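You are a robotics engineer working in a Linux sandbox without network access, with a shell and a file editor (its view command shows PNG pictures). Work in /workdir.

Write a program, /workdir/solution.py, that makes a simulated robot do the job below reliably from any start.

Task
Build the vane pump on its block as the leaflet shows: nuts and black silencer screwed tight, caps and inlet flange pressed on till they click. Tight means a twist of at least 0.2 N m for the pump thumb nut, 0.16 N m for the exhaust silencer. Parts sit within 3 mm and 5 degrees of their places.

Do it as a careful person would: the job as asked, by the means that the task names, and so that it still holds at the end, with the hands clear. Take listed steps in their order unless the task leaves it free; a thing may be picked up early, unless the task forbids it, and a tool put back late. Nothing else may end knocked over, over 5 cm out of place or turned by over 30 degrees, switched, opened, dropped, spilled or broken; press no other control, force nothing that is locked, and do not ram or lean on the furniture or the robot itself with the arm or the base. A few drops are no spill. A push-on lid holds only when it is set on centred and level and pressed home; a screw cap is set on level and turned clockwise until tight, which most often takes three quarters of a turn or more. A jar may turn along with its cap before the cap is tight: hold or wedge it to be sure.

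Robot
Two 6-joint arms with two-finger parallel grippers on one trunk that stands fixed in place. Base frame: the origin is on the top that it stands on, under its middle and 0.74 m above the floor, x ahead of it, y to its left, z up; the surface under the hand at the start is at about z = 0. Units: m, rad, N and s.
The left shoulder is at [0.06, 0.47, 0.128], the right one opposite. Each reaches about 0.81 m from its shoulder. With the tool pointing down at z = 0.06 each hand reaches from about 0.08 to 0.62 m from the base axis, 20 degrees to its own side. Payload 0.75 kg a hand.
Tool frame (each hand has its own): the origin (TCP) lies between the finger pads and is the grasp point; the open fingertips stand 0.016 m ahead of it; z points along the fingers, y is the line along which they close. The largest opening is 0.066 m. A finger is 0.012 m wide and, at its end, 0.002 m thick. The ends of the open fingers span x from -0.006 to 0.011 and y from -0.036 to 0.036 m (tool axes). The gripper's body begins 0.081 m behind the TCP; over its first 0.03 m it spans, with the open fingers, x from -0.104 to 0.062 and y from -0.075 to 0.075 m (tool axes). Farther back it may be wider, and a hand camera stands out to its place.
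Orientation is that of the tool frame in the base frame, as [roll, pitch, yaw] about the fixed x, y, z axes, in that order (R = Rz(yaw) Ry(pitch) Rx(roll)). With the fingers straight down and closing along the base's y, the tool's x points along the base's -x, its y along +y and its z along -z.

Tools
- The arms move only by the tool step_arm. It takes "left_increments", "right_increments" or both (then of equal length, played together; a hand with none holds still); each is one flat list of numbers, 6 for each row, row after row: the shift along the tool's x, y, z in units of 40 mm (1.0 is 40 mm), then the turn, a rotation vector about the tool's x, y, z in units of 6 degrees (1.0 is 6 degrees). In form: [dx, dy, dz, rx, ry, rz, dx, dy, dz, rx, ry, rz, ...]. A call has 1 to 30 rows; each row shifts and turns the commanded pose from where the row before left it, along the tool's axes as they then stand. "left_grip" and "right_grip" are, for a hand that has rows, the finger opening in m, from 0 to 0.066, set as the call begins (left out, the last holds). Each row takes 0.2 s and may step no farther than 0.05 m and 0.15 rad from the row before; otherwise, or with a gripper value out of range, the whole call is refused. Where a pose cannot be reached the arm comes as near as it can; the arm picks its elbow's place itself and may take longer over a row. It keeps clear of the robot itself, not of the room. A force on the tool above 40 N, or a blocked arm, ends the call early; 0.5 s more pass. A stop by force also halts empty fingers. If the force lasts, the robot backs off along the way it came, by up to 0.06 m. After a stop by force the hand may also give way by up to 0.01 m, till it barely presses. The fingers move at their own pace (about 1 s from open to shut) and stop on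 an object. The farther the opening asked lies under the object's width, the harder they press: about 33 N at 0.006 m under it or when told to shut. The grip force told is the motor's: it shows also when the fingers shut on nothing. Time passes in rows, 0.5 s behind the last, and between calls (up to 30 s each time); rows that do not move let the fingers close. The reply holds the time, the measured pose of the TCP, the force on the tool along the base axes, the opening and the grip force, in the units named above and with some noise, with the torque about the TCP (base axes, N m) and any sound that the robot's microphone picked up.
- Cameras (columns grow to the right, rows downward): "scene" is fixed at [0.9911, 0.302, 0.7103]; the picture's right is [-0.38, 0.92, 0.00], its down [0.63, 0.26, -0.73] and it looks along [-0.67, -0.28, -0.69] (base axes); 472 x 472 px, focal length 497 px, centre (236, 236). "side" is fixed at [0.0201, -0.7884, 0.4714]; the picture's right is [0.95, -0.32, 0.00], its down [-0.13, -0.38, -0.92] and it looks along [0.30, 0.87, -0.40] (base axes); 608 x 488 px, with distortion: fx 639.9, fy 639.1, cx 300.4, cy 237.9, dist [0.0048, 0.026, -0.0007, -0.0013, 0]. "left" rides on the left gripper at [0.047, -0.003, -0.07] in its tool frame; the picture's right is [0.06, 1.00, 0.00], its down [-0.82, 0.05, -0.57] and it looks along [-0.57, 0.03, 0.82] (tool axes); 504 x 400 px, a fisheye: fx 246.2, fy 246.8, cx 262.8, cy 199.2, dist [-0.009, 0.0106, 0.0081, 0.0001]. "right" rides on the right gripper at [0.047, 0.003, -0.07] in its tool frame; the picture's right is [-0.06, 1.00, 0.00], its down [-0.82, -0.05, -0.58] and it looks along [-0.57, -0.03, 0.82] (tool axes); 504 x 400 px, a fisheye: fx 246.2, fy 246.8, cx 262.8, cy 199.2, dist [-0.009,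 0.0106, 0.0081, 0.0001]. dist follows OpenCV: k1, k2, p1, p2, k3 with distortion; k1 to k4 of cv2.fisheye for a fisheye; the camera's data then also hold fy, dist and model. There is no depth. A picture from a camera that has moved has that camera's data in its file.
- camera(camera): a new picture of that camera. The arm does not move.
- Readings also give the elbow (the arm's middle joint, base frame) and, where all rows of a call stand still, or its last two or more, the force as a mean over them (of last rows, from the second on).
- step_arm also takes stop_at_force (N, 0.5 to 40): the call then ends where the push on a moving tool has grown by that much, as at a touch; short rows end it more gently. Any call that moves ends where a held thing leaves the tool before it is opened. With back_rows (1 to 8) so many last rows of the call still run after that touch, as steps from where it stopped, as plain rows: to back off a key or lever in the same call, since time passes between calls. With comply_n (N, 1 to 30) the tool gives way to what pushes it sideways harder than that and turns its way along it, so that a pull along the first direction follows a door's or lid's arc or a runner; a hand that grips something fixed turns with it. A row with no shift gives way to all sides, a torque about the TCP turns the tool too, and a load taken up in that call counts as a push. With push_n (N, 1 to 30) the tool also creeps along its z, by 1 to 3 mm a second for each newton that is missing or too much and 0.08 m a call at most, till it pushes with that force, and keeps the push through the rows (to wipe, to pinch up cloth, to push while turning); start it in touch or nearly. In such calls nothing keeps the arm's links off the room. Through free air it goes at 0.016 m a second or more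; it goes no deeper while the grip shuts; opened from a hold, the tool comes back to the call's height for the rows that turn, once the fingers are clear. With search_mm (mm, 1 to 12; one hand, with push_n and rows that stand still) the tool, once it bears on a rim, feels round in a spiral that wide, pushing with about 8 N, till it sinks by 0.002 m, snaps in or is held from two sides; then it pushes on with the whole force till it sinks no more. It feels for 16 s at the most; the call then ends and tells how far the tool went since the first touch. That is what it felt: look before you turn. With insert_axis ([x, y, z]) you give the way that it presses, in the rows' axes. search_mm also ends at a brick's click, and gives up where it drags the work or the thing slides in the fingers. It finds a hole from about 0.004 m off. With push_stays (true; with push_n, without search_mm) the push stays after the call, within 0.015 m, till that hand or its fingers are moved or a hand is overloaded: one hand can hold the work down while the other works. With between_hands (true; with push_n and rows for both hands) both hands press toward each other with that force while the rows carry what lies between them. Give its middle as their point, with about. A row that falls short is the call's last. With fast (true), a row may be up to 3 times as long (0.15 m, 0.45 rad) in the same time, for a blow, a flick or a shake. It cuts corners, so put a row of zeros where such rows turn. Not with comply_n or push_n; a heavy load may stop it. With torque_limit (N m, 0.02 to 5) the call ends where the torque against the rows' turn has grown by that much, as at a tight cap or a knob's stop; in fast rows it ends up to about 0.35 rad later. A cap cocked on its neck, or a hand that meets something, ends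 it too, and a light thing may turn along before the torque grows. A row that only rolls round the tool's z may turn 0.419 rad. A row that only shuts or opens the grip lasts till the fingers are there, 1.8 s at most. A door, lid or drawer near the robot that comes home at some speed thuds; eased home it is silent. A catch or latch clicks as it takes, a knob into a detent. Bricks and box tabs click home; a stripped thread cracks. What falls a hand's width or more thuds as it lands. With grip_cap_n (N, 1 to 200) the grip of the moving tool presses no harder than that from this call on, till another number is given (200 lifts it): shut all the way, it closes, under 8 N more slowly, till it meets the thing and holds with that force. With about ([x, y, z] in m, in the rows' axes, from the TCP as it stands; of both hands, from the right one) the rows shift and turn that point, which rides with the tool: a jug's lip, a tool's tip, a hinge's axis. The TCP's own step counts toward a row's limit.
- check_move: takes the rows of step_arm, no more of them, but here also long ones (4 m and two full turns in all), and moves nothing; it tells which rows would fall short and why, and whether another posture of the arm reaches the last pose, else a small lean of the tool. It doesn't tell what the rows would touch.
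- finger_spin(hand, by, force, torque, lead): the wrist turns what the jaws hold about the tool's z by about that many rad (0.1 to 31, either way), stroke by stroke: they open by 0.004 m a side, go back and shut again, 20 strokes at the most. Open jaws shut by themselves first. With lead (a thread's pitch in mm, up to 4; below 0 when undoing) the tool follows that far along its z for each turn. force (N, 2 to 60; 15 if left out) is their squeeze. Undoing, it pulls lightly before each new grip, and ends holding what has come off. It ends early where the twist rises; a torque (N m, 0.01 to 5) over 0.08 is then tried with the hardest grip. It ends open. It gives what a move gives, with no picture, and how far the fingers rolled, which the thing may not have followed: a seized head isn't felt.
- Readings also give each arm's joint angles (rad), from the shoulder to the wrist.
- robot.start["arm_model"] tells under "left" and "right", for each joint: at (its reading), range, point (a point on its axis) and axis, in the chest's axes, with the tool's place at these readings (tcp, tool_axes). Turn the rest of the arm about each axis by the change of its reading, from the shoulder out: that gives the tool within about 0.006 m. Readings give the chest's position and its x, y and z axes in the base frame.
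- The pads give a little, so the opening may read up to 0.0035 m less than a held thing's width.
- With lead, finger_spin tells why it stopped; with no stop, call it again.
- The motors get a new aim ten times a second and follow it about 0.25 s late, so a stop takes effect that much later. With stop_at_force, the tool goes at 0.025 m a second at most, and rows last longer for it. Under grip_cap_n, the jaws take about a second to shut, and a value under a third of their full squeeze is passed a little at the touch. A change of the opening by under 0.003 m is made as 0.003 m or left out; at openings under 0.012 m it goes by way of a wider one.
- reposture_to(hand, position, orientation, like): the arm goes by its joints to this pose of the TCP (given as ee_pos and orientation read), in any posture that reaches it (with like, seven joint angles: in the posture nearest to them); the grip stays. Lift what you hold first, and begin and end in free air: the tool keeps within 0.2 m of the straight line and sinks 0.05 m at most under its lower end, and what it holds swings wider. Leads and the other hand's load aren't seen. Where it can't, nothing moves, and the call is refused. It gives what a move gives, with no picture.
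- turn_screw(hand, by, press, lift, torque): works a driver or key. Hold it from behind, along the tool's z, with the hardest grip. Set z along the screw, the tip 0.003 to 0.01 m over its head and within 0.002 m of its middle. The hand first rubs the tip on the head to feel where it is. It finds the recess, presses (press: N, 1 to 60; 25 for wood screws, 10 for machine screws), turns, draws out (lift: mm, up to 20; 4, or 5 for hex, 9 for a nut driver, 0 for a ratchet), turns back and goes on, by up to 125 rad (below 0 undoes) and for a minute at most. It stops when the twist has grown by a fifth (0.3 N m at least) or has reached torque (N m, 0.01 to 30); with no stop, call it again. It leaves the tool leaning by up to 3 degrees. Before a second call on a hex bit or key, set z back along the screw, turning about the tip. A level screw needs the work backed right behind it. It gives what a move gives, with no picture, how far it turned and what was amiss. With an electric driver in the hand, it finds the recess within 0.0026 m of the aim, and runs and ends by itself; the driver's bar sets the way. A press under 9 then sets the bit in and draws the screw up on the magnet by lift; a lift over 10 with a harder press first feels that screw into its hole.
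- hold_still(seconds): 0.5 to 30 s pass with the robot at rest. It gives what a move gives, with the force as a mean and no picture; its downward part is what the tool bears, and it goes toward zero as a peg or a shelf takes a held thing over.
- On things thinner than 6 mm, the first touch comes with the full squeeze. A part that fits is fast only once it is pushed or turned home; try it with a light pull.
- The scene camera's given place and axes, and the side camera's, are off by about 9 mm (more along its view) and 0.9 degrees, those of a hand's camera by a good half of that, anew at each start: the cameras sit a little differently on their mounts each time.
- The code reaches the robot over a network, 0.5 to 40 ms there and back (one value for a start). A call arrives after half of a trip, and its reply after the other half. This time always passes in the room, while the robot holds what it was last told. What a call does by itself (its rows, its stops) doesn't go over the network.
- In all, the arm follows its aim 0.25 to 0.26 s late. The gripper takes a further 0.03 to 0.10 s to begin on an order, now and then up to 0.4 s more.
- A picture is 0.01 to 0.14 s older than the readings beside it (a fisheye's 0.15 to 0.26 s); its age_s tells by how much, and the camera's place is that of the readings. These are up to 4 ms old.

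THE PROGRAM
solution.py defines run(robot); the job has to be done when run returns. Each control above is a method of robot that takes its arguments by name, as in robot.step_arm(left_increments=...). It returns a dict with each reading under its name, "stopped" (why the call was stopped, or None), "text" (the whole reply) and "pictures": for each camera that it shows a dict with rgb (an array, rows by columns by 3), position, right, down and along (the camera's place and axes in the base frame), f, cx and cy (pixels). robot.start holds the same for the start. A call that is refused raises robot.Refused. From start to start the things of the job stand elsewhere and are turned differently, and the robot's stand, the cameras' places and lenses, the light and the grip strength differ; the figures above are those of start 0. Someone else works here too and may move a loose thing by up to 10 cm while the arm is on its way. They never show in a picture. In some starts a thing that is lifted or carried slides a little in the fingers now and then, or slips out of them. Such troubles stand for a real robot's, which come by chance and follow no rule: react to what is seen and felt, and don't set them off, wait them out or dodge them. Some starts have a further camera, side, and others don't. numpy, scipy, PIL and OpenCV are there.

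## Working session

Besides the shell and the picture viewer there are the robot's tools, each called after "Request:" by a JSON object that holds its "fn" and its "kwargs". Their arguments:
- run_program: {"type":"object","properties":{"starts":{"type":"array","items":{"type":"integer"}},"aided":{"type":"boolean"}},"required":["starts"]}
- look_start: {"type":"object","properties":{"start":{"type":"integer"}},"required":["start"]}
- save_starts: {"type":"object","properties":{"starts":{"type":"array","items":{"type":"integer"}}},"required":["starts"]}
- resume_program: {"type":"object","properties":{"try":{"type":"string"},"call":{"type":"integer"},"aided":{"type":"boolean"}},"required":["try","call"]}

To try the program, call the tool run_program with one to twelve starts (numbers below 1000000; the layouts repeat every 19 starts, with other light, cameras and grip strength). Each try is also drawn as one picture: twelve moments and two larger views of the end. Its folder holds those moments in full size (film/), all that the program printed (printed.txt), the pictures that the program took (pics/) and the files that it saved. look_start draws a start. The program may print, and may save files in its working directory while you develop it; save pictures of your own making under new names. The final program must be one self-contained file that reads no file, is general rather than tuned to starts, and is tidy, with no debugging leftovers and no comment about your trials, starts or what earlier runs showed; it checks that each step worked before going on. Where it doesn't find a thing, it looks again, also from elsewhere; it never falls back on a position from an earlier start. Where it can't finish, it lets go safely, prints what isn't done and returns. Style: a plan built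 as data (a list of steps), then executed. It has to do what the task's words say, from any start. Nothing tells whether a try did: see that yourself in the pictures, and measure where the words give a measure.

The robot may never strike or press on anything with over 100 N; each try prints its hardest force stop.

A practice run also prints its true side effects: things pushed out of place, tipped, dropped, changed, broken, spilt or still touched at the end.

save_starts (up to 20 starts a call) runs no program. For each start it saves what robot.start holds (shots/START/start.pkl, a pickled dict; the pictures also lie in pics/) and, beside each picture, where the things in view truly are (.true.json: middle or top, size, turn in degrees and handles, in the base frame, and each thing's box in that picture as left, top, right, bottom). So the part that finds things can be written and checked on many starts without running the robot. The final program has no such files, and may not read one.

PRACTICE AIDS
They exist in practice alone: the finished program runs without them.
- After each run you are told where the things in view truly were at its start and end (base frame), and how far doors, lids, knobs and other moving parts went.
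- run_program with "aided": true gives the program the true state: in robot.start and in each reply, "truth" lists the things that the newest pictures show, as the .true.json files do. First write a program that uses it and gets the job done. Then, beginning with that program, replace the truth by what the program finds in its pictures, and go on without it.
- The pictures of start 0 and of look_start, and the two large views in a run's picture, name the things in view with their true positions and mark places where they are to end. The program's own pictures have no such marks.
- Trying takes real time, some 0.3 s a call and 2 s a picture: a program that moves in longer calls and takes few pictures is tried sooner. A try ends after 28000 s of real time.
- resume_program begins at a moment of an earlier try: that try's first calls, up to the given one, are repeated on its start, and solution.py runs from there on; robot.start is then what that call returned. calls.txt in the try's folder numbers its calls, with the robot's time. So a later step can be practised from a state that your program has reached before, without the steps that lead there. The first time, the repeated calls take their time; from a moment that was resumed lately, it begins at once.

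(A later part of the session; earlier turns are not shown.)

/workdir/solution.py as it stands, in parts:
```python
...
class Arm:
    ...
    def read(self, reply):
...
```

```bash
cd /workdir; python3 dev/build.py a,b,c,d,e,f,g,h,i,j,k strip; python3 -m pyflakes solution.py 2>&1 | head; python3 - <<'EOF'
import ast,re,collections
src=open('/workdir/solution.py').read()
t=ast.parse(src)
defs=[]
for n in ast.walk(t):
    if isinstance(n,(ast.FunctionDef,ast.ClassDef)): defs.append(n.name)
for n in t.body:
    if isinstance(n,ast.Assign):
        for x in n.targets:
            defs+= [y.id for y in ast.walk(x) if isinstance(y,ast.Name)]
    if isinstance(n,(ast.Import,ast.ImportFrom)):
        defs+=[a.asname or a.name for a in n.names]
for n in ast.walk(t):
    if isinstance(n,ast.Attribute) and isinstance(n.ctx,ast.Store): defs.append(n.attr)
words=collections.Counter(re.findall(r'\w+',src))
print('unused',[d for d in set(defs) if words[d]<2])
loads={n.attr for n in ast.walk(t) if isinstance(n,ast.Attribute) and isinstance(n.ctx,ast.Load)}
print('attr never read',{n.attr for n in ast.walk(t) if isinstance(n,ast.Attribute) and isinstance(n.ctx,ast.Store)}-loads)
for f in ast.walk(t):
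    if isinstance(f,ast.FunctionDef):
        st={n.id for n in ast.walk(f) if isinstance(n,ast.Name) and isinstance(n.ctx,ast.Store)}|{a.arg for a in f.args.args}
        ld={n.id for n in ast.walk(f) if isinstance(n,ast.Name) and isinstance(n.ctx,ast.Load)}
        u=st-ld-{'_','self'}
        if u: print(f.name,u)
import builtins
top=set(defs)|set(dir(builtins))
allst={n.id for n in ast.walk(t) if isinstance(n,ast.Name) and isinstance(n.ctx,ast.Store)}|{a.arg for n in ast.walk(t) if isinstance(n,ast.arguments) for a in n.args+n.kwonlyargs+[x for x in (n.vararg,n.kwarg) if x]}|{n.name for n in ast.walk(t) if isinstance(n,ast.ExceptHandler)}
print('undefined',{n.id for n in ast.walk(t) if isinstance(n,ast.Name)}-top-allst)
print([(i+1,len(l)) for i,l in enumerate(src.split('\n')) if len(l)>120])
EOF
cat src/a_geom.py src/b_vision.py
```

```text
2048 lines
python3.13: No module named pyflakes
unused ['tilt_of', '__str__']
attr never read set()
lines {'eye'}
lines {'eye'}
follow {'went'}
undefined set()
[(162, 123), (457, 121), (780, 121), (975, 121), (1476, 123), (1604, 122), (1729, 121), (1759, 121)]
import copy
from collections import namedtuple
from contextlib import suppress
from functools import lru_cache
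from itertools import islice, product, takewhile

import cv2
import numpy as np
from scipy import fft
from scipy.ndimage import gaussian_filter, maximum_filter
from scipy.spatial import ConvexHull
from scipy.spatial.transform import Rotation

MM = 0.001
DEG = np.pi / 180
FULL_GAP = 0.066


# ---------------------------------------------------------------- poses (4 x 4 matrices)

def pose(position=(0, 0, 0), turn=(0, 0, 0)):
    """The pose with this position and rotation vector."""
    T = np.eye(4)
    T[:3, :3] = cv2.Rodrigues(np.array(turn, float))[0]
    T[:3, 3] = position
    return T


def shift(x=0.0, y=0.0, z=0.0):
    return pose((x, y, z))


def turn_x(angle):
    return pose(turn=(angle, 0, 0))


def turn_y(angle):
    return pose(turn=(0, angle, 0))


def turn_z(angle):
    return pose(turn=(0, 0, angle))


def about_z(angle):
    c, s = np.cos(angle), np.sin(angle)
    return np.array([[c, -s, 0], [s, c, 0], [0, 0, 1]])


def about_y(angle):
    c, s = np.cos(angle), np.sin(angle)
    return np.array([[c, 0, s], [0, 1, 0], [-s, 0, c]])


def inv(T):
    out = np.eye(4)
    out[:3, :3] = T[:3, :3].T
    out[:3, 3] = -T[:3, :3].T @ T[:3, 3]
    return out


def apply(T, points):
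    return np.asarray(points, float) @ T[:3, :3].T + T[:3, 3]


def adjoint(T):
    """The matrix that takes twists in the frame T to the frame that T is given in."""
    x, y, z = T[:3, 3]
    out = np.zeros((6, 6))
    out[:3, :3] = out[3:, 3:] = T[:3, :3]
    out[:3, 3:] = np.array([[0, -z, y], [z, 0, -x], [-y, x, 0]]) @ T[:3, :3]
    return out


def twist(T):
    """Position and rotation vector of a pose, as six numbers."""
    return np.r_[T[:3, 3], Rotation.from_matrix(T[:3, :3]).as_rotvec()]


def yaw_of(T):
    return np.arctan2(T[1, 0] - T[0, 1], T[0, 0] + T[1, 1])


def tilt_of(T):
    return np.arccos(np.clip(T[2, 2], -1, 1))


def wrap(angle, period=2 * np.pi):
    return (angle + period / 2) % period - period / 2


def norm(v):
    return np.linalg.norm(v, axis=-1)


def unit(v):
    return v / (norm(v)[..., None] + 1e-12)


def turn_between(a, b):
    """The smallest rotation vector that takes direction a to direction b."""
    axis = np.cross(a, b)
    return unit(axis) * np.arctan2(norm(axis), np.dot(a, b))


# ---------------------------------------------------------------- shapes

def rounded(hx, hy, radii=0.0, at=(0, 0), step=1.5):
    """Points and outward normals round a rectangle with rounded corners (all in mm)."""
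    radii = np.broadcast_to(radii, 4)
    signs = np.array([(1, 1), (-1, 1), (-1, -1), (1, -1)])
    centres = signs * ([hx, hy] - radii[:, None])
    rows = []
    for k in range(4):
        count = int(round(radii[k] * np.pi / 2 / min(step, 0.4 * radii[k] + 1e-9)))
        for a in (k + (np.arange(count) + 0.5) / max(count, 1)) * np.pi / 2:
            n = np.array([np.cos(a), np.sin(a)])
            rows.append(np.r_[centres[k] + radii[k] * n, n])
        n = np.array([np.cos((k + 1) * np.pi / 2), np.sin((k + 1) * np.pi / 2)])
        a, b = centres[k] + radii[k] * n, centres[(k + 1) % 4] + radii[(k + 1) % 4] * n
        count = int(round(norm(b - a) / step))
        rows += [np.r_[a + (b - a) * (i + 0.5) / count, n] for i in range(count)]
    return (np.array(rows) + [*at, 0, 0]) * [MM, MM, 1, 1]


def circle(radius, at=(0, 0), step=1.5):
    return rounded(radius, radius, radius, at, step)


def flatted(radius, half_x, at=(0, 0)):
    """A circle with two flats at x = +-half_x (mm)."""
    rows = circle(radius, step=0.8)
    flat = np.abs(rows[:, 0]) > half_x * MM
    side = np.sign(rows[flat, 0])
    rows[flat, 0], rows[flat, 2], rows[flat, 3] = side * half_x * MM, side, 0
    return rows + [at[0] * MM, at[1] * MM, 0, 0]


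class Prism:
    """A convex outline drawn up from z0 to z1 (mm). `edges` names those that show in a
    picture: t(op rim), b(ottom rim), s(ides' silhouette); h makes it a hole's mouth."""
    DIRECTIONS = np.array([(np.cos(a), np.sin(a)) for a in np.arange(24) * np.pi / 12])

    def __init__(self, outline, z0, z1, edges="tbs", weight=1.0):
        self.outline, self.z0, self.z1 = outline, z0 * MM, z1 * MM
        self.edges, self.weight = edges, weight
        self.support = (outline[:, :2] @ self.DIRECTIONS.T).max(0)
        self.solid = "h" not in edges and z1 > z0
        self.levels = np.linspace(self.z0, self.z1, max(int((z1 - z0) / 1.5), 1) + 2)[1:-1]

    def lines(self, eye):
        """Runs of edge points, each with its tangents, that face an eye at this place."""
        xy, n = self.outline[:, :2], self.outline[:, 2:]
        facing = ((eye[:2] - xy) * n).sum(1)
        tangents = np.c_[-n[:, 1], n[:, 0], np.zeros(len(n))]
        runs = []
        for name, z, open_to_eye in (("t", self.z1, eye[2] > self.z1), ("b", self.z0, eye[2] < self.z0)):
            if name in self.edges:
                seen = np.full(len(xy), open_to_eye) | ((facing > 0) & self.solid)
                runs.append((np.c_[xy, np.full(len(xy), z)], tangents, seen))
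        if "s" in self.edges:
            for i in (np.argmax(np.roll(facing, 1) * (facing <= 0) > 0), np.argmax(np.roll(facing, 1) * (facing > 0) < 0)):
                corner = self.corner(i, facing)
                count = len(self.levels)
                runs.append((np.c_[np.tile(corner, (count, 1)), self.levels], np.tile([0., 0, 1], (count, 1)),
                             np.full(count, facing.max() > 0)))
        return runs

    def corner(self, i, facing):
        """Where the outline turns away from the eye, between its points i - 1 and i."""
        a, b = self.outline[i - 1], self.outline[i]
        if a[2:] @ b[2:] < 0.7:
            return np.linalg.solve([a[2:], b[2:]], [a[:2] @ a[2:], b[:2] @ b[2:]])
        share = np.clip(facing[i - 1] / (facing[i - 1] - facing[i] + 1e-12), 0, 1)
        return a[:2] + (b[:2] - a[:2]) * share

    def placed(self, T):
        """This prism, standing upright on another, at T."""
        R = about_z(yaw_of(T))[:2, :2]
        outline = np.c_[self.outline[:, :2] @ R.T + T[:2, 3], self.outline[:, 2:] @ R.T]
        return Prism(outline, (self.z0 + T[2, 3]) / MM, (self.z1 + T[2, 3]) / MM, self.edges.replace("b", ""))

    def planes(self):
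        normals = np.r_[np.c_[self.DIRECTIONS, np.zeros(24)], [[0, 0, 1], [0, 0, -1]]]
        return normals, np.r_[self.support, self.z1, -self.z0]

    def skin(self):
        """Points on the rims, and on the sides of a slim prism."""
        count = int((self.z1 - self.z0) / 0.006) + 2 if np.ptp(self.outline[:, 1]) < 0.05 else 2
        rim = self.outline[::2, :2]
        return np.concatenate([np.c_[rim, np.full(len(rim), z)] for z in np.linspace(self.z0, self.z1, count)])


class Lump:
    """The convex body round some corners (mm), with no edges to look for."""
    solid = True

    def __init__(self, corners):
        self.hull = ConvexHull(np.asarray(corners) * MM)
        self.equations = np.unique(self.hull.equations.round(6), axis=0)

    def lines(self, eye):
        return []

    def planes(self):
        return self.equations[:, :3], -self.equations[:, 3]

    def skin(self):
        pairs = {tuple(sorted(face[[k - 1, k]])) for face in self.hull.simplices for k in range(3)}
        ends = [self.hull.points[list(pair)] for pair in pairs]
        return np.concatenate([np.linspace(a, b, int(norm(b - a) / 0.02) + 2) for a, b in ends])


class Wire:
    """A straight edge from a to b (mm)."""
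    solid, weight = False, 1.0

    def __init__(self, a, b, count=16):
        self.points = (np.array(a) + np.outer((np.arange(count) + 0.5) / count, np.subtract(b, a))) * MM
        self.tangents = np.tile(unit(np.subtract(b, a)), (count, 1))

    def lines(self, eye):
        return [(self.points, self.tangents, np.full(len(self.points), True))]


class Solid:
    """A shape's convex bodies and points on them, for telling how near two things come."""
    FAR = 0.02

    def __init__(self, shape):
        normals, offsets = zip(*(prism.planes() for prism in shape if prism.solid))
        self.normals, self.offsets = np.concatenate(normals), np.concatenate(offsets)
        self.first = np.cumsum([0] + [len(body) for body in offsets[:-1]])
        self.points = np.unique(np.concatenate([prism.skin() for prism in shape if prism.solid]), axis=0)
        self.low, self.high = self.points.min(0), self.points.max(0)
        self.middle = (self.low + self.high) / 2
        self.radius = norm(self.points - self.middle).max()

    def distance(self, points):
        near = points[((points > self.low - self.FAR) & (points < self.high + self.FAR)).all(1)]
        if not len(near):
            return self.FAR
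        return min(np.maximum.reduceat(near @ self.normals.T - self.offsets, self.first, 1).min(), self.FAR)

    def apart(self, other, T):
        """The gap to another solid that stands at T in this one's frame, up to FAR."""
        middle = apply(T, other.middle)
        if norm(middle - np.clip(middle, self.low, self.high)) > other.radius + self.FAR:
            return self.FAR
        return min(self.distance(apply(T, other.points)), other.distance(apply(inv(T), self.points)))


def hidden(planes, eye, points, margin):
    """Which points a convex body (normals, offsets), grown by the margin, hides from the eye."""
    normals, offsets = planes
    room = offsets + margin - normals @ eye
    pace = (points - eye) @ normals.T
    at = room / np.where(np.abs(pace) < 1e-12, 1e-12, pace)
    enter = np.where(pace < 0, at, 0).max(1)
    leave = np.where(pace >= 0, at, 1).min(1)
    return enter < np.minimum(leave, 1)


def moved(planes, T):
    normals = planes[0] @ T[:3, :3].T
    return normals, planes[1] + normals @ T[:3, 3]


def bodies(shape, T):
    """The convex bodies of a shape (a list of prisms) that stands at T."""
    return [moved(prism.planes(), T) for prism in shape if prism.solid]


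def visible_edges(shape, eye, run_length=4):
    """Edge points of a shape with tangents, the number of the short piece each belongs to,
    weights, and whether the shape itself leaves them in view."""
    columns, pieces = [], 0
    for index, prism in enumerate(shape):
        for points, tangents, seen in prism.lines(eye):
            piece = np.arange(len(points)) * max(len(points) // run_length, 1) // len(points)
            columns.append((points, tangents, pieces + piece, np.full(len(points), prism.weight), seen,
                            np.full(len(points), index)))
            pieces += piece[-1] + 1
    points, tangents, piece, weight, seen, owner = (np.concatenate(c) for c in zip(*columns))
    for index, prism in enumerate(shape):
        if prism.solid:
            others = np.flatnonzero(seen & (owner != index))
            seen[others] = ~hidden(prism.planes(), eye, points[others], -0.25 * MM)
    return points, tangents, piece, weight, seen


# ---------------------------------------------------------------- pictures

class View:
    """A fisheye picture, the camera's pose, and the convex bodies that stand in its way."""

    def __init__(self, picture, T):
        self.rgb, self.T = picture["rgb"], T
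        self.focal = np.array([picture["f"], picture["fy"]], float)
        self.centre = np.array([picture["cx"], picture["cy"]], float)
        self.dist = np.array(picture["dist"], float)
        self.image = cv2.GaussianBlur(self.rgb.astype(np.float32), (0, 0), 0.6)
        self.screens, self.chart = [], None

    def bend(self, angle):
        a2, k = angle * angle, self.dist
        return 1 + a2 * (k[0] + a2 * (k[1] + a2 * (k[2] + a2 * k[3])))

    def project(self, points):
        local = (points - self.T[:3, 3]) @ self.T[:3, :3]
        radius = np.hypot(local[..., 0], local[..., 1]) + 1e-12
        angle = np.arctan2(radius, local[..., 2])
        return local[..., :2] * (angle * self.bend(angle) / radius)[..., None] * self.focal + self.centre

    def rays(self, pixels):
        flat = (np.asarray(pixels, float) - self.centre) / self.focal
        radius = norm(flat) + 1e-12
        angle = radius
        for _ in range(6):
            angle = radius / self.bend(angle)
        local = np.concatenate([flat * (np.sin(angle) / radius)[..., None], np.cos(angle)[..., None]], -1)
        return local @ self.T[:3, :3].T

    def on_level(self, pixels, z):
        """Where the rays through these pixels meet the level z."""
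        rays = self.rays(pixels)
        return self.T[:3, 3] + rays * ((z - self.T[2, 3]) / np.minimum(rays[..., 2], -1e-6))[..., None]

    def inside(self, pixels, border=5):
        rows, columns = self.rgb.shape[:2]
        return ((pixels > border).all(-1) & (pixels < [columns - border, rows - border]).all(-1)
                & (norm(pixels - self.centre) < 1.03 * self.focal[0]))

    def sees(self, points, margin=1.5 * MM):
        seen = self.inside(self.project(points))
        for screen in self.screens:
            seen[seen] = ~hidden(screen, self.T[:3, 3], points[seen], margin)
        return seen

    def sample(self, pixels, image=None):
        pixels = pixels.astype(np.float32)
        return cv2.remap(self.image if image is None else image, pixels[..., 0], pixels[..., 1],
                         cv2.INTER_CUBIC, borderMode=cv2.BORDER_REPLICATE)


class Edges:
    """How strong an edge the picture has across each visible piece of a shape's edges,
    at offsets of up to `reach` pixels from where the pose T puts them."""
    STEP = 0.5
    FAINT = 0.02

    def __init__(self, view, shape, T, reach):
        points, tangents, piece, weight, seen = visible_edges(shape, apply(inv(T), view.T[:3, 3]))
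        self.share = 0.0
        self.offsets = np.arange(-reach, reach + 0.01, self.STEP)
        facing = seen.sum()
        seen[seen] = view.sees(apply(T, points[seen]))
        seen &= np.bincount(piece, seen)[piece] >= np.minimum(np.bincount(piece)[piece], 3)
        self.index = np.flatnonzero(seen)
        self.count = 0
        if not seen.any():
            return
        self.share = seen.sum() / facing
        points, tangents = points[seen], tangents[seen]
        _, first, size = np.unique(piece[seen], return_index=True, return_counts=True)
        self.count, self.first, self.size = len(first), first, size
        self.pixels = view.project(apply(T, points))
        along = view.project(apply(T, points + 0.5 * MM * tangents)) - self.pixels
        self.normals = unit(np.c_[along[:, 1], -along[:, 0]])
        length = np.add.reduceat(norm(along) * 3, first)
        self.weight = weight[seen][first] * np.minimum(length / 6, 1)
        steps = np.r_[self.offsets[0] - self.STEP, self.offsets, self.offsets[-1] + self.STEP]
        profile = self.mean(view.sample(self.pixels[:, None] + self.normals[:, None] * steps[:, None]))
        self.slope = (profile[:, 2:] - profile[:, :-2]) / (2 * self.STEP) / (profile.mean((1, 2), keepdims=True) + 30)
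        grey = self.slope.mean(-1)
        self.strength = np.sqrt(grey ** 2 + 2 * ((self.slope - grey[..., None]) ** 2).mean(-1))
        nudges = np.eye(6) * 1e-5
        rates = [((view.project(apply(T, points + d[:3] + np.cross(d[3:], points))) - self.pixels)
                  * self.normals).sum(1) / 1e-5 for d in nudges]
        self.rates = self.mean(np.array(rates).T)

    def mean(self, values):
        return np.add.reduceat(values, self.first) / self.size.reshape(-1, *[1] * (values.ndim - 1))

    def peaks(self, keep=3):
        """Offsets and credit (0 to 1) of the strongest edges across each piece."""
        s = self.strength
        left, mid, right = s[:, :-2], s[:, 1:-1], s[:, 2:]
        height = np.where((mid >= left) & (mid > right), mid, 0)
        place = self.offsets[1:-1] + self.STEP * 0.5 * (right - left) / np.maximum(2 * mid - left - right, 1e-9)
        best = np.argsort(-height, 1)[:, :keep]
        height, place = np.take_along_axis(height, best, 1), np.take_along_axis(place, best, 1)
        credit = height ** 2 / (height ** 2 + self.FAINT ** 2) * np.sqrt(height / (height[:, :1] + 1e-9))
        return np.where(height > 0, place, 0), credit


class Fit:
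    """A fitted pose, the share of the visible edges that the picture bears out (score),
    their weight in all (support), the share of edges in view, and the pose's covariance."""

    def __init__(self, T, score=0.0, support=0.0, share=0.0, covariance=None):
        self.T, self.score, self.support, self.share, self.covariance = T, score, support, share, covariance


def fit_shape(views, shape, guess, spread, reaches=(6, 3, 2), start=None):
    """Move a shape from the guessed pose onto the edges in the views. `spread` tells how far
    off the guess may be: six standard deviations along and about the shape's axes, or a covariance."""
    spread = np.asarray(spread, float)
    prior = np.diag(spread ** -2.0) if spread.ndim == 1 else np.linalg.inv(spread)
    T = guess if start is None else start
    for reach in reaches:
        found = [e for e in (Edges(view, shape, T, reach + 1) for view in views) if e.count]
        if not found:
            return Fit(T)
        rates = np.concatenate([e.rates for e in found])
        weight = np.concatenate([e.weight for e in found])
        place, credit = (np.concatenate(c) for c in zip(*(e.peaks() for e in found)))
        away, move = twist(inv(guess) @ T), np.zeros(6)
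        for width in np.geomspace(0.6 * reach, max(0.2 * reach, 0.5), 8):
            match = credit * np.exp(-0.5 * ((place - (rates @ move)[:, None]) / width) ** 2)
            belief = weight[:, None] * match * credit / (match.sum(1, keepdims=True) + 0.1) / (0.4 + width) ** 2
            information = (rates.T * belief.sum(1)) @ rates + prior
            move = np.linalg.solve(information, rates.T @ (belief * place).sum(1) - prior @ away)
        T = T @ pose(move[:3], move[3:])
    agree = (credit * np.exp(-0.5 * ((place - (rates @ move)[:, None]) / 0.6) ** 2)).max(1)
    return Fit(T, (weight * agree).sum() / weight.sum(), (weight * agree).sum(),
               max(e.share for e in found), np.linalg.inv(information))
```

```bash
cd /workdir; cat src/c_parts.py src/e_find.py src/f_bench.py
```

```text
# ---------------------------------------------------------------- the pump (sizes in mm)

PAD_X, PAD_TOP, STUD_TOP, SHAFT_TOP = 29.2, 34.0, 113.3, 119.3
STUD_Y, SHAFT_Y, BORE_Y = 42.0, 6.0, 9.5
PORT_X, PORT_Y, PORT_FOOT = -43.0, 51.1, 32.6
RACK_X, RACK_FOOT, RACK_TOP = -120.9, 4.0, 10.6

BLOCK_SHAPE = [
    Prism(rounded(70.5, 100.7, step=2.5), 0, 5.9, "t"),
    Prism(rounded(65, 73.75, 4, step=2.5), 5.9, 26.2, "t"),
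    Prism(rounded(63.6, 72.8, 4, step=2.5), 5.9, 6.9, "b"),
    Prism(rounded(28.75, 54.9, [20.6, 20.6, 7.2, 7.2], (PAD_X, 0), step=2), 26.2, PAD_TOP, "t"),
    Prism(rounded(14.15, 70, 0, (RACK_X, 0), step=2.5), 0, RACK_TOP, "t"),
    Prism(flatted(6, 4, (PAD_X, SHAFT_Y)), PAD_TOP, 116.5, "bs"),
    Prism(flatted(4.0, 2.7, (PAD_X, SHAFT_Y)), 116.5, SHAFT_TOP, "t"),
    *[prism for y in (STUD_Y, -STUD_Y) for prism in (
        Prism(circle(2.9, (PAD_X, y)), PAD_TOP, 103.5, "s"),
        Prism(circle(2.15, (PAD_X, y)), 103.5, STUD_TOP, "ts"))],
    *[prism for y, radius, top in ((PORT_Y, 6.0, 42.8), (0, 3.5, 42.8), (-PORT_Y, 3.7, 38.6)) for prism in (
        Prism(circle(12, (PORT_X, y)), 26.2, PORT_FOOT, "t"),
        Prism(circle(radius, (PORT_X, y)), PORT_FOOT, top))]]


def plate_shape(height, bore, bore_y):
    holes = [circle(3.85, (0, STUD_Y)), circle(3.85, (0, -STUD_Y)), circle(bore, (0, bore_y))]
    return [Prism(rounded(28, 54, [20.4, 20.4, 6.4, 6.4]), 0, height), *[Prism(hole, 0, height, "th") for hole in holes]]


def rotor_shape(height):
    slots = [rounded(8, 2.38, 0, (x, 0), step=1) for x in (15.65, -15.65)]
    holes = [flatted(6.45, 4.35), *[slot[np.abs(slot[:, 0]) < 18.1 * MM] for slot in slots]]
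    return [Prism(circle(18.5), 0, height), *[Prism(hole, 0, height, "th") for hole in holes]]


class Grip:
    """Where the pads close on a part: on this width, this high up, with the hand at one of these yaws,
    and this far off the part's axis. An `endwise` grip closes on the part's two ends."""

    def __init__(self, width, height, sides=(0,), aside=0, endwise=False):
        self.width, self.height, self.aside = width * MM, height * MM, aside * MM
        self.sides, self.endwise = sides, endwise
        self.openings = [min(max(self.width + spare, 0.013), FULL_GAP) for spare in (0.013, 0.008, 0.005)]


class Kind:
    """A kind of thing; its frame lies in the middle of its foot. Of a part: `period` is the turn after
    which it looks the same (0 if round), `tint` the least and most of its redness, blueness and lightness
    against the table, `rests` the ways it can lie (turns about x and y in degrees, the likeliest first).
    It is built in with the first of its `grips`; its `spares` only serve to get it out of a tight spot."""

    def __init__(self, name, shape, period=0, tint=None, rests=(), grips=(), spares=()):
        self.name, self.shape, self.solid = name, shape, Solid(shape)
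        self.period, self.tint, self.grips, self.height = period, tint, grips, self.solid.high[2]
        self.spares = [*spares, Grip(self.height / MM, self.height / MM / 2, endwise=True)]
        self.top = [Prism(prism.outline, prism.z1 / MM, prism.z1 / MM, "t") for prism in shape
                    if isinstance(prism, Prism) and prism.z1 > self.height - 0.003]
        self.rests = [self.rest(turn_x(x * DEG) @ turn_y(y * DEG)) for x, y in rests]

    def rest(self, R):
        centred = R @ shift(z=-self.height / 2)
        return shift(z=-apply(centred, self.solid.points)[:, 2].min()) @ centred


def vane(name, height, held_at, tint):
    grips = [Grip(4, held_at, aside=1.5), Grip(13, 0.58 * height, (90,))]
    spares = [Grip(13, 3, (90,)), Grip(13, height - 3, (90,)), Grip(4, 3), Grip(4, height / 2)]
    return Kind(name, [Prism(rounded(6.5, 2, step=1), 0, height)], np.pi, tint, FALLEN, grips, spares)


GREY = ((-0.07, -0.1, -1.0), (0.07, 0.08, 0.6))
BLACK = ((-0.1, -0.1, -2.0), (0.1, 0.1, -0.2))
BRASS = ((0.0, -1.3, -1.2), (0.26, -0.1, 0.5))
BLUE = ((-0.5, 0.08, -0.8), (-0.04, 0.6, 0.3))
ORANGE = ((0.17, -1.1, -0.9), (0.6, -0.15, 0.3))
BROWN = ((0.1, -1.1, -1.5), (0.7, -0.08, 0.2))
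RED = ((0.2, -0.14, -1.2), (1.2, 0.14, 0.2))
FLAT, ROLLING, ANYHOW = [(0, 0)], [(0, 0), (0, 90)], [(0, 0), (0, 90), (0, 180)]
FALLEN = [(90, 0), (0, 90), (0, 0)]
ALL_ROUND, ACROSS = range(0, 180, 15), (90, 270)

TALL_ROTOR = Kind("tall rotor", rotor_shape(30), np.pi, GREY, ROLLING, [Grip(37, 14, ALL_ROUND)])
SHORT_ROTOR = Kind("short rotor", rotor_shape(20), np.pi, GREY, ROLLING, [Grip(37, 10, ALL_ROUND)])
TALL_STATOR = Kind("tall stator", plate_shape(30, 22.3, BORE_Y), 2 * np.pi, GREY, FLAT, [Grip(56, 16, ACROSS)])
SHORT_STATOR = Kind("short stator", plate_shape(20, 22.3, BORE_Y), 2 * np.pi, GREY, FLAT, [Grip(56, 11, ACROSS)])
DIVIDING_PLATE = Kind("dividing plate", plate_shape(10, 7, SHAFT_Y), 2 * np.pi, BRASS, FLAT, [Grip(56, 7.5, ACROSS)])
END_PLATE = Kind("end plate", plate_shape(12, 7, SHAFT_Y), 2 * np.pi, BLUE, FLAT, [Grip(56, 8, ACROSS)])
BROWN_VANE, BLACK_VANE = vane("brown vane", 29, 26.5, BROWN), vane("black vane", 19, 17.5, BLACK)
NUT = Kind("pump thumb nut", [Prism(circle(12.5), 8.2, 18), Prism(circle(7), 0, 8.2, "bs"),
                              Prism(circle(4), 0, 18, "tbh")], 0, BRASS, ANYHOW + [(0, 56.1)], [Grip(25.5, 11)])
SILENCER = Kind("exhaust silencer", [Prism(circle(15.9), 9, 36), Prism(circle(10.6), 0, 9, "bs"),
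                                     Prism(circle(12.9), 36, 40, "t"), Prism(circle(5.2), 0, 9, "bh")],
                0, BLACK, [(0, 90), (0, 0), (0, 180)], [Grip(32, 28)])
SHAFT_CAP = Kind("shaft cap", [Prism(circle(10.4), 0, 17), Prism(circle(6.5), 0, 9, "bh")],
                 0, ORANGE, ANYHOW, [Grip(22, 10)])
BALLAST_CAP = Kind("ballast cap", [Prism(circle(9.4), 0, 18), Prism(circle(4), 0, 9, "bh")],
                   0, RED, ANYHOW, [Grip(20, 11)])
FLANGE = Kind("inlet flange", [Prism(circle(14.6), 27, 30, "t"), Prism(circle(14.6), 27, 27, "b"),
                               Prism(circle(10.2), 0, 27, "bs"), Prism(circle(7.4), 0, 30, "tbh")],
              0, GREY, [(0, 0), (0, 80.5), (0, 180), (0, 90)], [Grip(30, 28), Grip(21, 11)])
SCATTERED = [TALL_STATOR, SHORT_STATOR, DIVIDING_PLATE, END_PLATE, TALL_ROTOR, SHORT_ROTOR, SILENCER, FLANGE,
             NUT, NUT, SHAFT_CAP, BALLAST_CAP]
RACKED = [(BROWN_VANE, 54), (BROWN_VANE, 18), (BLACK_VANE, -18), (BLACK_VANE, -54)]


# ---------------------------------------------------------------- what else is in the way (mm)

def box(x, y, z):
    return np.array([(a, b, c) for a in x for b in y for c in z], float)


BLOCK = Kind("block", BLOCK_SHAPE)
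LEAFLET = Kind("leaflet", [
    Wire((0, -213, 0), (0, 213, 0), 60), Wire((133, -213, 241), (133, 213, 241), 60),
    *[Wire((0, y, 0), (147, y, 266), 48) for y in (213, -213)],
    Lump(np.r_[box((1, 200), (-212, 212), (0,)), box((148, 155), (-212, 212), (266,))])])
BACK_WALL = Kind("back wall", [Lump(box((428, 460), (-750, 750), (0, 140)))])
GREASE_BOX = Kind("grease box", [Lump(box((312, 390), (-605, -442), (0, 60)))])
TRUNK = Kind("trunk", [Prism(circle(51, step=4), 0, 65), Prism(circle(38, step=4), 65, 135),
                       Lump(np.r_[box((-25, 25), (-25, 25), (135,)), box((-150, 0), (-25, 25), (400,))])])
ARM_FOOT = Kind("arm's foot", [Prism(circle(104, step=6), 0, 25), Prism(circle(80, step=6), 25, 200)])


# ---------------------------------------------------------------- the hand (tool frame, mm)

DOWN = turn_y(np.pi)
MOUNTS = {"left": pose((0.047, -0.003, -0.0692), (-0.4900, -0.4622, 1.4605)),
          "right": pose((0.0475, 0.003, -0.0705), (-0.4688, -0.4988, 1.5755))}
FINGER_EDGES = [((7.2, 0, 16), (-0.6, 0, 16), 8), ((-2.2, 0.2, 14), (-23.3, 6.1, -44), 48),
                ((8.6, 2.8, 14), (13.8, 14.3, -12), 24), ((13.8, 14.3, -12), (17.35, 22.3, -30), 24)]
FINGER_CORNERS = [
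    np.r_[box((-1.6, 8.2), (0, 2), (16,)), box((-11.6, 13.8), (2.8, 14.3), (-12,)),
          box((-20.5, 19), (5.3, 25), (-37,)), box((-26.5, 19), (7, 27), (-52,)), box((-24, 19), (7.5, 27), (-60,))],
    np.r_[box((19,), (6, 25), (-38,)), box((26.5,), (6, 25.5), (-46.5,)), box((28,), (7, 26.5), (-53,)),
          box((-18, 24), (7.5, 27), (-59,)), box((-18, 20), (8, 27), (-80,))]]
BODY = [Lump(corners) for corners in (
    box((-35, 30), (-80, 80), (-120, -74)), box((-111, -30), (-33, 33), (-140, -76)),
    box((20, 66), (-16, 16), (-90, -57)), box((-40, 40), (-40, 40), (-230, -115)))]


def finger_edges(gap):
    apart = np.array([0, gap / MM / 2, 0])
    return [Wire((a + apart) * (1, side, 1), (b + apart) * (1, side, 1), count)
            for a, b, count in FINGER_EDGES for side in (1, -1)]


@lru_cache(None)
def fingers(gap_mm):
    return [Lump((corners + (0, gap_mm / 2, 0)) * (1, side, 1)) for corners in FINGER_CORNERS for side in (1, -1)]


@lru_cache(None)
def hand(gap_mm):
    return Solid(fingers(gap_mm) + BODY)


# ---------------------------------------------------------------- finding things on the table

SIGHT = 0.6


class Chart:
    """A view drawn to scale onto level planes, in a square round a centre, for matching outlines."""
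    LEVEL = 0.006

    def __init__(self, view, centre, size, cell):
        self.view, self.cell, self.spectra = view, cell, {}
        self.count = fft.next_fast_len(int(size / cell))
        steps = (np.arange(self.count) - self.count // 2) * cell
        self.grid = np.stack(np.meshgrid(centre[0] + steps, centre[1] + steps, indexing="ij"), -1)

    def spectrum(self, level):
        """The transform of the edges on one level: their clearness, turned by twice their angle."""
        if level not in self.spectra:
            points = np.dstack([self.grid, np.full(self.grid.shape[:2], level * self.LEVEL)])
            coarse = points[::4, ::4].reshape(-1, 3)
            seen = self.view.sees(coarse) & (norm(coarse - self.view.T[:3, 3]) < SIGHT)
            seen = cv2.resize(seen.reshape(len(points[::4]), -1).astype(np.float32), points.shape[:2]) > 0.9
            image = np.log(np.maximum(self.view.sample(self.view.project(points)), 0) + 30)
            slope = (cv2.Sobel(image, -1, 0, 1) + 1j * cv2.Sobel(image, -1, 1, 0)) / 8
            field = (slope ** 2).mean(-1) / ((np.abs(slope) ** 2).mean(-1) + Edges.FAINT ** 2) * seen
            self.spectra[level] = fft.fft2(gaussian_filter(field, 0.7).astype(np.complex64))
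        return self.spectra[level]

    def matches(self, shape, rest, period, keep):
        """The best poses of a shape that rests like this and may be turned any way."""
        points, tangents, _, _, seen = visible_edges(shape, apply(inv(rest), (0, 0, 5.0)))
        points, tangents = apply(rest, points[seen]), tangents[seen] @ rest[:3, :3].T
        places, ways = points[:, 0] + 1j * points[:, 1], -(tangents[:, 0] + 1j * tangents[:, 1]) ** 2
        levels = np.round(points[:, 2] / self.LEVEL).astype(int)
        main = [level for level in set(levels) if np.abs(ways[levels == level]).sum() > 0.08 * np.abs(ways).sum()]
        turns = int(period * np.abs(places).max() / (2.2 * self.cell)) + 1
        yaws, scores = np.arange(turns) * period / turns, []
        for yaw in yaws:
            total = 0
            for level in main:
                at = places[levels == level] * np.exp(1j * yaw) / self.cell
                stencil = np.zeros((self.count, self.count), np.complex64)
                np.add.at(stencil, (np.round(at.real).astype(int), np.round(at.imag).astype(int)),
                          ways[levels == level] * np.exp(2j * yaw))
                total = total + self.spectrum(level) * fft.fft2(stencil).conj()
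            scores.append(fft.ifft2(total).real / np.abs(ways).sum())
        best, turn = np.max(scores, 0), np.argmax(scores, 0)
        peaks = np.argwhere((best == maximum_filter(best, 9)) & (best > 0.15))
        peaks = sorted(map(tuple, peaks), key=lambda at: -best[at])[:keep]
        return [(best[at], shift(*self.grid[at]) @ turn_z(yaws[turn[at]]) @ rest) for at in peaks]


def table_spread(T, along, up, tilt, turn):
    """The covariance, in a thing's own axes, of such doubts about its place on the table."""
    to_own = adjoint(inv(T) @ shift(*T[:2, 3]))
    return to_own @ np.diag(np.array([along, along, up, tilt, tilt, turn]) ** 2) @ to_own.T


def best_fit(view, shape, guess, covariance, tries, reaches=(12, 6, 3, 2)):
    """The best of several fits that begin round about the guess."""
    starts = np.random.default_rng(0).multivariate_normal(np.zeros(6), covariance, tries) * 0.6
    starts[0] = 0
    return max((fit_shape([view], shape, guess, covariance, reaches, guess @ pose(w[:3], w[3:])) for w in starts),
               key=lambda fit: fit.support)


class Thing:
    """Something of a kind that stands at T, or is held there with a grip."""

    def __init__(self, kind, T, grip=None):
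        self.kind, self.T, self.grip = kind, T, grip

    def middle(self):
        return apply(self.T, self.kind.solid.middle)


def tint_fits(view, kind, T, lowest=0):
    """Whether the picture has the kind's colour where such a thing, from this height up, would stand."""
    points = apply(T, kind.solid.points[kind.solid.points[:, 2] >= lowest])
    points = points[view.sees(points, 0)]
    if len(points) < 3:
        return False
    mask = np.zeros(view.rgb.shape[:2], np.uint8)
    cv2.fillConvexPoly(mask, cv2.convexHull(view.project(points).round().astype(np.int32)), 1)
    inner = cv2.erode(mask, np.ones((3, 3), np.uint8))
    around = cv2.dilate(mask, np.ones((21, 21), np.uint8)) > cv2.dilate(mask, np.ones((7, 7), np.uint8))
    own, table = (np.percentile(view.image[where], share, 0) + 10
                  for where, share in (((inner if inner.any() else mask) > 0, 50), (around, 60)))
    red, green, blue = np.log(own / table)
    tint = np.array([red - green, blue - green, (red + green + blue) / 3])
    return (tint > kind.tint[0]).all() and (tint < kind.tint[1]).all()


def weigh(views, kind, T, along, up, tilt, turn):
    """Fit a part to all views at once. Each view scores on its own, as its camera may be a little off."""
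    T = fit_shape(views, kind.shape, T, table_spread(T, along, up, tilt, turn), (8, 5, 3, 2)).T
    fits = [fit_shape([view], kind.shape, T, table_spread(T, 0.0012, 0.0006, 0.005, 0.01), (2, 2)) for view in views[:5]]
    return Fit(T, np.mean([fit.score for fit in fits]), sum(fit.support for fit in fits))


def merit(fit):
    return fit.score ** 3 * fit.support


class Bench:
    """What is known of the table: fixtures, loose parts, and parts that are built in."""

    def __init__(self, block):
        self.block = Thing(BLOCK, block)
        self.fixtures = [self.block, Thing(BACK_WALL, block), Thing(GREASE_BOX, block), Thing(TRUNK, np.eye(4)),
                         *[Thing(ARM_FOOT, shift(SHOULDER[0], side * SHOULDER[1])) for side in (1, -1)]]
        self.loose = [Thing(kind, block @ shift(RACK_X * MM, y * MM, RACK_FOOT * MM)) for kind, y in RACKED]
        self.built, self.ruled_out = [], []

    def things(self, but=None):
        return [thing for thing in self.fixtures + self.loose + self.built if thing is not but]

    def build_in(self, part):
        """Plates and stators become part of the block's shape, which then has more edges to go by."""
        if part.kind.period > np.pi:
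            T = inv(self.block.T) @ part.T
            self.block.kind = Kind("block", self.block.kind.shape + [prism.placed(T) for prism in part.kind.shape])
        else:
            self.built.append(part)

    def room(self, solid, T, but=None):
        """The least gap between a solid at T and the things on the table."""
        back = inv(T)
        return min(solid.apart(thing.kind.solid, back @ thing.T) for thing in self.things(but))

    def taken(self, points, but=None):
        return any(thing.kind.solid.distance(apply(inv(thing.T), points)) < 0 for thing in self.things(but))

    def floor(self, point):
        """The height of what lies under a point: the table, the rack or the block."""
        local = apply(inv(self.block.T), point)
        return max([0, *(prism.z1 for prism in self.block.kind.shape if prism.solid and prism.z1 < local[2] + 0.003
                         and (Prism.DIRECTIONS @ local[:2] < prism.support).all())])

    def screened(self, view, kind, T, but=None):
        """The view, knowing of the things that may hide something of this kind at T."""
        view, eye = copy.copy(view), view.T[:3, 3]
        way = apply(T, kind.solid.middle) - eye
        for thing in self.things(but):
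            share = np.clip((thing.middle() - eye) @ way / (way @ way), 0, 1)
            if norm(eye + share * way - thing.middle()) < thing.kind.solid.radius + share * kind.solid.radius:
                view.screens = view.screens + bodies(thing.kind.shape, thing.T)
        return view

    def showing(self, views, kind, T, but=None):
        """The views, nearest first, in which most of such a thing would show."""
        near = sorted((view for view in views if norm(view.T[:3, 3] - T[:3, 3]) < SIGHT),
                      key=lambda view: norm(view.T[:3, 3] - T[:3, 3]))
        screened = (self.screened(view, kind, T, but) for view in near)
        return [view for view in screened if Edges(view, kind.shape, T, 1).share > 0.6]

    def judge(self, views, kind, T):
        """How well the views bear out a thing of this kind near T: its height, colour and edges."""
        views = self.showing(views, kind, T)[:8]
        free = weigh(views, kind, T, 0.01, 0.01, 0.005, 0.06) if views else None
        if (not views or abs(free.T[2, 3] - T[2, 3]) > 0.006 or self.taken(apply(free.T, [kind.solid.middle]))
                or np.mean([tint_fits(view, kind, free.T) for view in views[:4]]) < 0.5):
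            return Fit(T)
        free.T = fit_shape(views, kind.shape, T, table_spread(T, 0.01, 0.0005, 0.005, 0.06), (3, 2), free.T).T
        return free

    def lifted(self, view, kind, T, highest):
        """T, slid toward the camera till it lies on the known things and not in them; None if that is too far."""
        ray = view.T[:3, 3] - T[:3, 3]
        places = (shift(*ray * rise / ray[2]) @ T for rise in np.arange(0, highest + MM, 0.003))
        return next((T for T in places if self.room(kind.solid, T) > (-0.003 if highest else -0.008)), None)

    def candidates(self, view, kind, rest, highest):
        """Places in a view that look like a part lying this way, on the table or on something low."""
        if view.chart is None:
            foot = view.on_level(view.centre - (0, 0.3 * view.focal[1]), 0)
            view.chart = Chart(view, view.T[:3, 3] + np.clip(foot - view.T[:3, 3], -0.2, 0.2),
                               np.clip(2 * view.T[2, 3], 0.3, 0.7), np.clip(view.T[2, 3] / 150, 0.001, 0.0022))
        upright = abs(rest[2, 2]) > 0.9
        turns = [0, 90, 180, 270] if not upright else [0, 180] if kind.period > np.pi else [0]
        matches = view.chart.matches(kind.shape, rest, kind.period if upright else 2 * np.pi, 40)
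        places = (self.lifted(view, kind, T, highest) for _, T in matches if tint_fits(view, kind, T))
        places = (T for T in places if T is not None and self.showing([view], kind, T)
                  and not any(thing.kind is kind and norm(thing.middle() - Thing(kind, T).middle()) < 0.012
                              for thing in self.ruled_out))
        for place in islice(places, 6 if highest else 4):
            seen = self.screened(view, kind, place)
            for T in (place @ inv(rest) @ turn_z(turn * DEG) @ rest for turn in turns):
                fit = fit_shape([seen], kind.shape, T, table_spread(T, 0.005, 0.001, 0.005, 0.15), (7, 4, 2))
                if fit.score > 0.4 and tint_fits(seen, kind, fit.T):
                    yield fit.T

    def search(self, views, kind, fallen=False):
        """The best fit of a further part of this kind. A fallen one may lie any way, and on other things."""
        best = Fit(None)
        for view, rest in product(views, kind.rests if fallen else kind.rests[:1]):
            fits = [self.judge(views, kind, T) for T in self.candidates(view, kind, rest, 0.04 * fallen)]
            best = max([best, *(fit for fit in fits if fit.score > (0.42 if fallen else 0.5))], key=merit)
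            if best.score > 0.68:
                break
        return best

    def identify(self, views, part):
        """How a part lies, from close views: of all ways to rest on a level, else at any height and slant."""
        kind, middle = part.kind, part.middle()
        views = [self.screened(view, kind, part.T, part) for view in views]
        ways = [turn_z(yaw) @ rest for rest in kind.rests
                for yaw in np.arange(0, (kind.period or 0.1) if abs(rest[2, 2]) > 0.9 else 6.28, 20 * DEG)]
        best = max((weigh(views, kind, shift(*middle[:2], level) @ T, 0.005, 0.0006, 0.005, 0.2)
                    for T in ways for level in {0, self.floor(middle)}), key=merit)
        if best.score < 0.72:
            ways = [shift(*middle - apply(T, kind.solid.middle)) @ T for T in ways]
            free = max((weigh(views, kind, T, 0.005, 0.005, 0.25, 0.2) for T in ways), key=merit)
            best = free if merit(free) > 1.5 * merit(best) else best
        return best

    def find_leaflet(self, views):
        """Fit the leaflet's stand, which faces the robot from behind the block."""
        views = sorted(views, key=lambda view: -view.sees(apply(self.block.T @ shift(0.2), LEAFLET.solid.points)).sum())
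        guesses = [self.block.T @ shift(0.21, y) for y in np.arange(-0.2, 0.21, 0.025)]
        fits = [fit_shape(views[:5], LEAFLET.shape, T, table_spread(T, 0.03, 0.001, 0.003, 0.08), (20, 12, 6, 3))
                for T in guesses]
        best = max(fits, key=lambda fit: fit.support)
        self.fixtures.append(Thing(LEAFLET, best.T))
        return best.score
```

```bash
cd /workdir; cat src/g_route.py
```

```text
# ---------------------------------------------------------------- choosing grips and ways

CRUISE = 0.19
STEEPEST = 58
PAD = shift(0.0033, 0, 0.011)
Grasp = namedtuple("Grasp", "cost tool grip gap")
Leg = namedtuple("Leg", "arm take give target")


def lean(yaw, pitch=0):
    """The tool pointing down, turned by yaw and then tipped towards its camera (degrees)."""
    return turn_z(yaw * DEG) @ turn_y(-pitch * DEG) @ DOWN


def slant(tool):
    return np.arccos(np.clip(-tool[2, 2], -1, 1))


def raised(T, by):
    return shift(z=by) @ T


def at_height(T, z):
    return raised(T, z - T[2, 3])


def swung(T, axis, angle):
    """A pose turned about the upright through a point."""
    return shift(*axis[:2]) @ turn_z(angle) @ shift(*-axis[:2]) @ T


def tips(tool):
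    return apply(tool, FINGER_CORNERS[0][:4] * MM)


def tips_on(point, tool):
    """The tool, turned as it is, with the middle between its fingertips on a point."""
    return shift(*point - apply(tool, (PAD[0, 3], 0, 0.016))) @ tool


@lru_cache(None)
def holds(kind, grip):
    """The poses of the tool in a part's frame for this grip. In each, the fingertips
    stay off the table however the part may lie."""
    found = []
    upwards = [np.array([0, 0, 1.0])] + [rest[2, :3] * (s, s, 1) for rest in kind.rests for s in (1, -1)]
    pitches = [0] if grip.endwise and not kind.period else np.r_[-4, 4, np.arange(-180, 180, 7.5)]
    for yaw, pitch, roll in product(grip.sides, pitches, (90, -90) if grip.endwise else (0,)):
        G = shift(z=grip.height) @ turn_x(roll * DEG) @ lean(yaw, pitch) @ inv(PAD) @ shift(-grip.aside)
        for up in upwards:
            if abs(up @ G[:3, 1]) < 0.1 and up @ G[:3, 2] < -np.cos(STEEPEST * DEG):
                heights = kind.solid.points @ up
                lowest = heights.min() + min(2.5 * MM, np.ptp(heights) / 3)
                G = shift(*up * max(lowest - (tips(G) @ up).min(), 0)) @ G
        if hand(round(grip.width / MM) + 3).apart(kind.solid, inv(G)) > 0:
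            found.append(G)
    return found


def strain(arm, tool):
    """What a pose costs for slant, stretch and nearness to the joints' ends (inf if out of reach)."""
    q = arm.joints(tool)
    if (q < LOWEST).any() or (q > HIGHEST).any():
        return np.inf
    return (0.3 * (slant(tool) / (35 * DEG)) ** 2 + 3 * max(1 - q[2], 0) ** 2 + 0.1 * q[3] ** 2
            + 0.01 * q[5] ** 2 + 2 * max(abs(q[5]) - 2.5, 0) ** 2 + 3 * max(q[4] - 1.9, 0, 0.5 - q[4]) ** 2)


def in_reach(arm, tool):
    """The pose, tipped outward as little as is needed to reach it with a bent elbow."""
    outward = unit((tool[:3, 3] - arm.chain.shoulder) * [1, 1, 0])
    for angle in np.arange(0, 45, 2.5) * DEG:
        tipped = pose(tool[:3, 3], np.cross(outward, (0, 0, angle))) @ shift(*-tool[:3, 3]) @ tool
        if arm.joints(tipped)[2] > 0.7:
            return tipped
    return tool


def column(arm, T, top):
    """Joint angles straight up from T to the height of `top`."""
    heights = np.linspace(T[2, 3], top[2, 3], int(abs(top[2, 3] - T[2, 3]) / 0.03) + 2)[1:]
    return [arm.joints(in_reach(arm, at_height(T, z))) for z in heights if z > T[2, 3]]


class Router:
    """Chooses the arm, the grip and, where one grip won't do, stops on the table on a part's way."""
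    LEG = 1.0

    def __init__(self, bench, arms):
        self.bench, self.arms = bench, arms
        self.barred = []

    def room(self, tool, gap, but=None, leeway=0):
        """The least gap between the hand and anything else, as if all but the table gave way by `leeway`."""
        solid = hand(round(gap / MM))
        return min(self.bench.room(solid, tool, but) + leeway, 2 * apply(tool, solid.points)[:, 2].min())

    def grasp(self, arm, grip, tool, but=None, leeway=0):
        """The cost of coming straight down to this pose, and the opening to do it with."""
        above = [raised(tool, 0.02), in_reach(arm, raised(tool, 0.05)), in_reach(arm, at_height(tool, CRUISE))]
        best = Grasp(np.inf, tool, grip, 0)
        if not all(arm.reaches(T) for T in above) or not arm.reaches(raised(tool, 0.025)):
            return best
        worry = sum(weight for other, T, weight in self.barred
                    if other is arm and norm(twist(inv(T) @ tool) / ROW) < 1.5)
        shut = self.room(tool, grip.width, but, leeway)
        for extra, gap in zip((0, 0.15, 1.5), grip.openings) if shut > MM else ():
            if worry + extra + 0.15 > best.cost:
                break
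            room = min(shut, self.room(tool, gap, but, leeway))
            if room > MM:
                room = min(room, *(self.room(T, gap, but, leeway) for T in above))
            if room > MM and worry + extra + (2.5 * MM / room) ** 2 < best.cost:
                best = Grasp(worry + extra + (2.5 * MM / room) ** 2, tool, grip, gap)
        return best

    def options(self, part, T, grips, steepest=STEEPEST, leeway=0):
        """For each arm and hold, the best grasp of the part if it were at T."""
        kind, found = part.kind, {}
        spins = [turn_z(a) for a in np.arange(0, 6.28, kind.period or 15 * DEG)]
        for index, (grip, G) in enumerate((grip, G) for grip in grips for G in holds(kind, grip)):
            tools = [tool for tool in (T @ spin @ G for spin in spins)
                     if abs(tool[2, 1]) < (0.6 if kind.period or leeway else 0.15) and slant(tool) < steepest * DEG]
            for arm in self.arms:
                best = Grasp(8.0, None, grip, 0)
                costs = [strain(arm, tool) + 0.4 * (slant(tool) / (steepest * DEG)) ** 2 + 8 * tool[2, 1] ** 2
                         for tool in tools]
                for cost, tool in sorted(zip(costs, tools), key=lambda pair: pair[0]):
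                    if cost + 0.05 > best.cost:
                        break
                    grasp = self.grasp(arm, grip, tool, part, leeway)
                    best = min(best, grasp._replace(cost=cost + grasp.cost), key=lambda grasp: grasp.cost)
                if best.tool is not None:
                    found[arm, index] = best
        return found

    def stops(self, part, rests):
        """Poses for a part, in these rests, on free spots of the table that are handy for both arms."""
        kind, spots = part.kind, []
        probe = Solid([Prism(circle(kind.solid.radius / MM + 25, step=6), 0, 60)])
        grid = [(x, y) for x in np.arange(0.12, 0.5, 0.02) for y in np.arange(-0.4, 0.41, 0.02)]
        for spot in sorted(grid, key=lambda spot: np.hypot(spot[0] - SHOULDER[0], abs(spot[1]) + SHOULDER[1])):
            if (len(spots) < 8 and all(norm(np.subtract(spot, other)) > 0.09 for other in spots)
                    and self.bench.room(probe, shift(*spot), part) > 0):
                spots.append(spot)
        return [shift(*spot) @ turn_z(yaw) @ rest for spot in spots for rest in rests
                for yaw in np.arange(0, (kind.period or 0.1) if abs(rest[2, 2]) > 0.9 else 6.28, 45 * DEG)]

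    def leg(self, taking, giving, target):
        """The cheapest leg that joins these options, with its cost."""
        shared = [(self.LEG + taking[key].cost + giving[key].cost, Leg(key[0], taking[key], giving[key], target))
                  for key in taking if key in giving]
        return min(shared, key=lambda pair: pair[0], default=(np.inf, None))

    def route(self, part, target, steepest):
        """The legs that take a part to the target, to be held there at no more than this slant."""
        kind = part.kind
        start, goal = self.options(part, part.T, kind.grips), self.options(part, target, kind.grips[:1], steepest)
        if not start or not goal:
            return None
        cost, last = self.leg(start, goal, target)
        best = (cost, [last] if last else None)
        if cost < 2 * self.LEG + 1:
            return best[1]
        rests = [rest for rest in kind.rests if rest[2, 2] > (0.9 if part.T[2, 2] > 0.9 else -0.9)]
        stops = [(T, self.options(part, T, kind.grips)) for T in self.stops(part, rests)]
        reached = [(0.0, [], start)]
        for _ in range(3):
            further = []
            for T, options in stops:
                ways = [(so_far, legs, *self.leg(taking, options, T)) for so_far, legs, taking in reached]
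                so_far, legs, cost, leg = min(ways, key=lambda way: way[0] + way[2], default=(np.inf, 0, 0, 0))
                if so_far + cost + self.LEG < best[0]:
                    further.append((so_far + cost, legs + [leg], options))
                    rest, last = self.leg(options, goal, target)
                    if so_far + cost + rest < best[0]:
                        best = (so_far + cost + rest, legs + [leg, last])
            reached = further
        return best[1]

    def lift(self, part, leeway=0):
        """The best way to just pick a part up, as a leg that ends anywhere."""
        options = self.options(part, part.T, [*part.kind.grips, *part.kind.spares], leeway=leeway)
        arm, index = min(options, key=lambda key: options[key].cost, default=(None, None))
        return arm and Leg(arm, options[arm, index], None, None)

    def hinders(self, other, part):
        """Whether the fingers could get at the part if this other one were gone."""
        self.bench.loose.remove(other)
        freed = self.options(part, part.T, part.kind.grips)
        self.bench.loose.append(other)
        return bool(freed)

    def unblock(self, part):
        """What to put elsewhere when a part has no route, and its leg: a neighbour that is in the way,
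        else the part itself, if need be with the fingers brushing what is beside it."""
        neighbours = sorted(self.bench.loose, key=lambda other: norm(other.middle() - part.middle()))[1:4]
        hemmed_in = not self.options(part, part.T, part.kind.grips)
        tries = [(other, 0) for other in neighbours if hemmed_in and self.hinders(other, part)]
        for thing, leeway in tries + [(part, 0), (part, 0.0015), (part, 0.003)]:
            leg = self.lift(thing, leeway)
            if leg:
                return thing, leg
        return part, None
```

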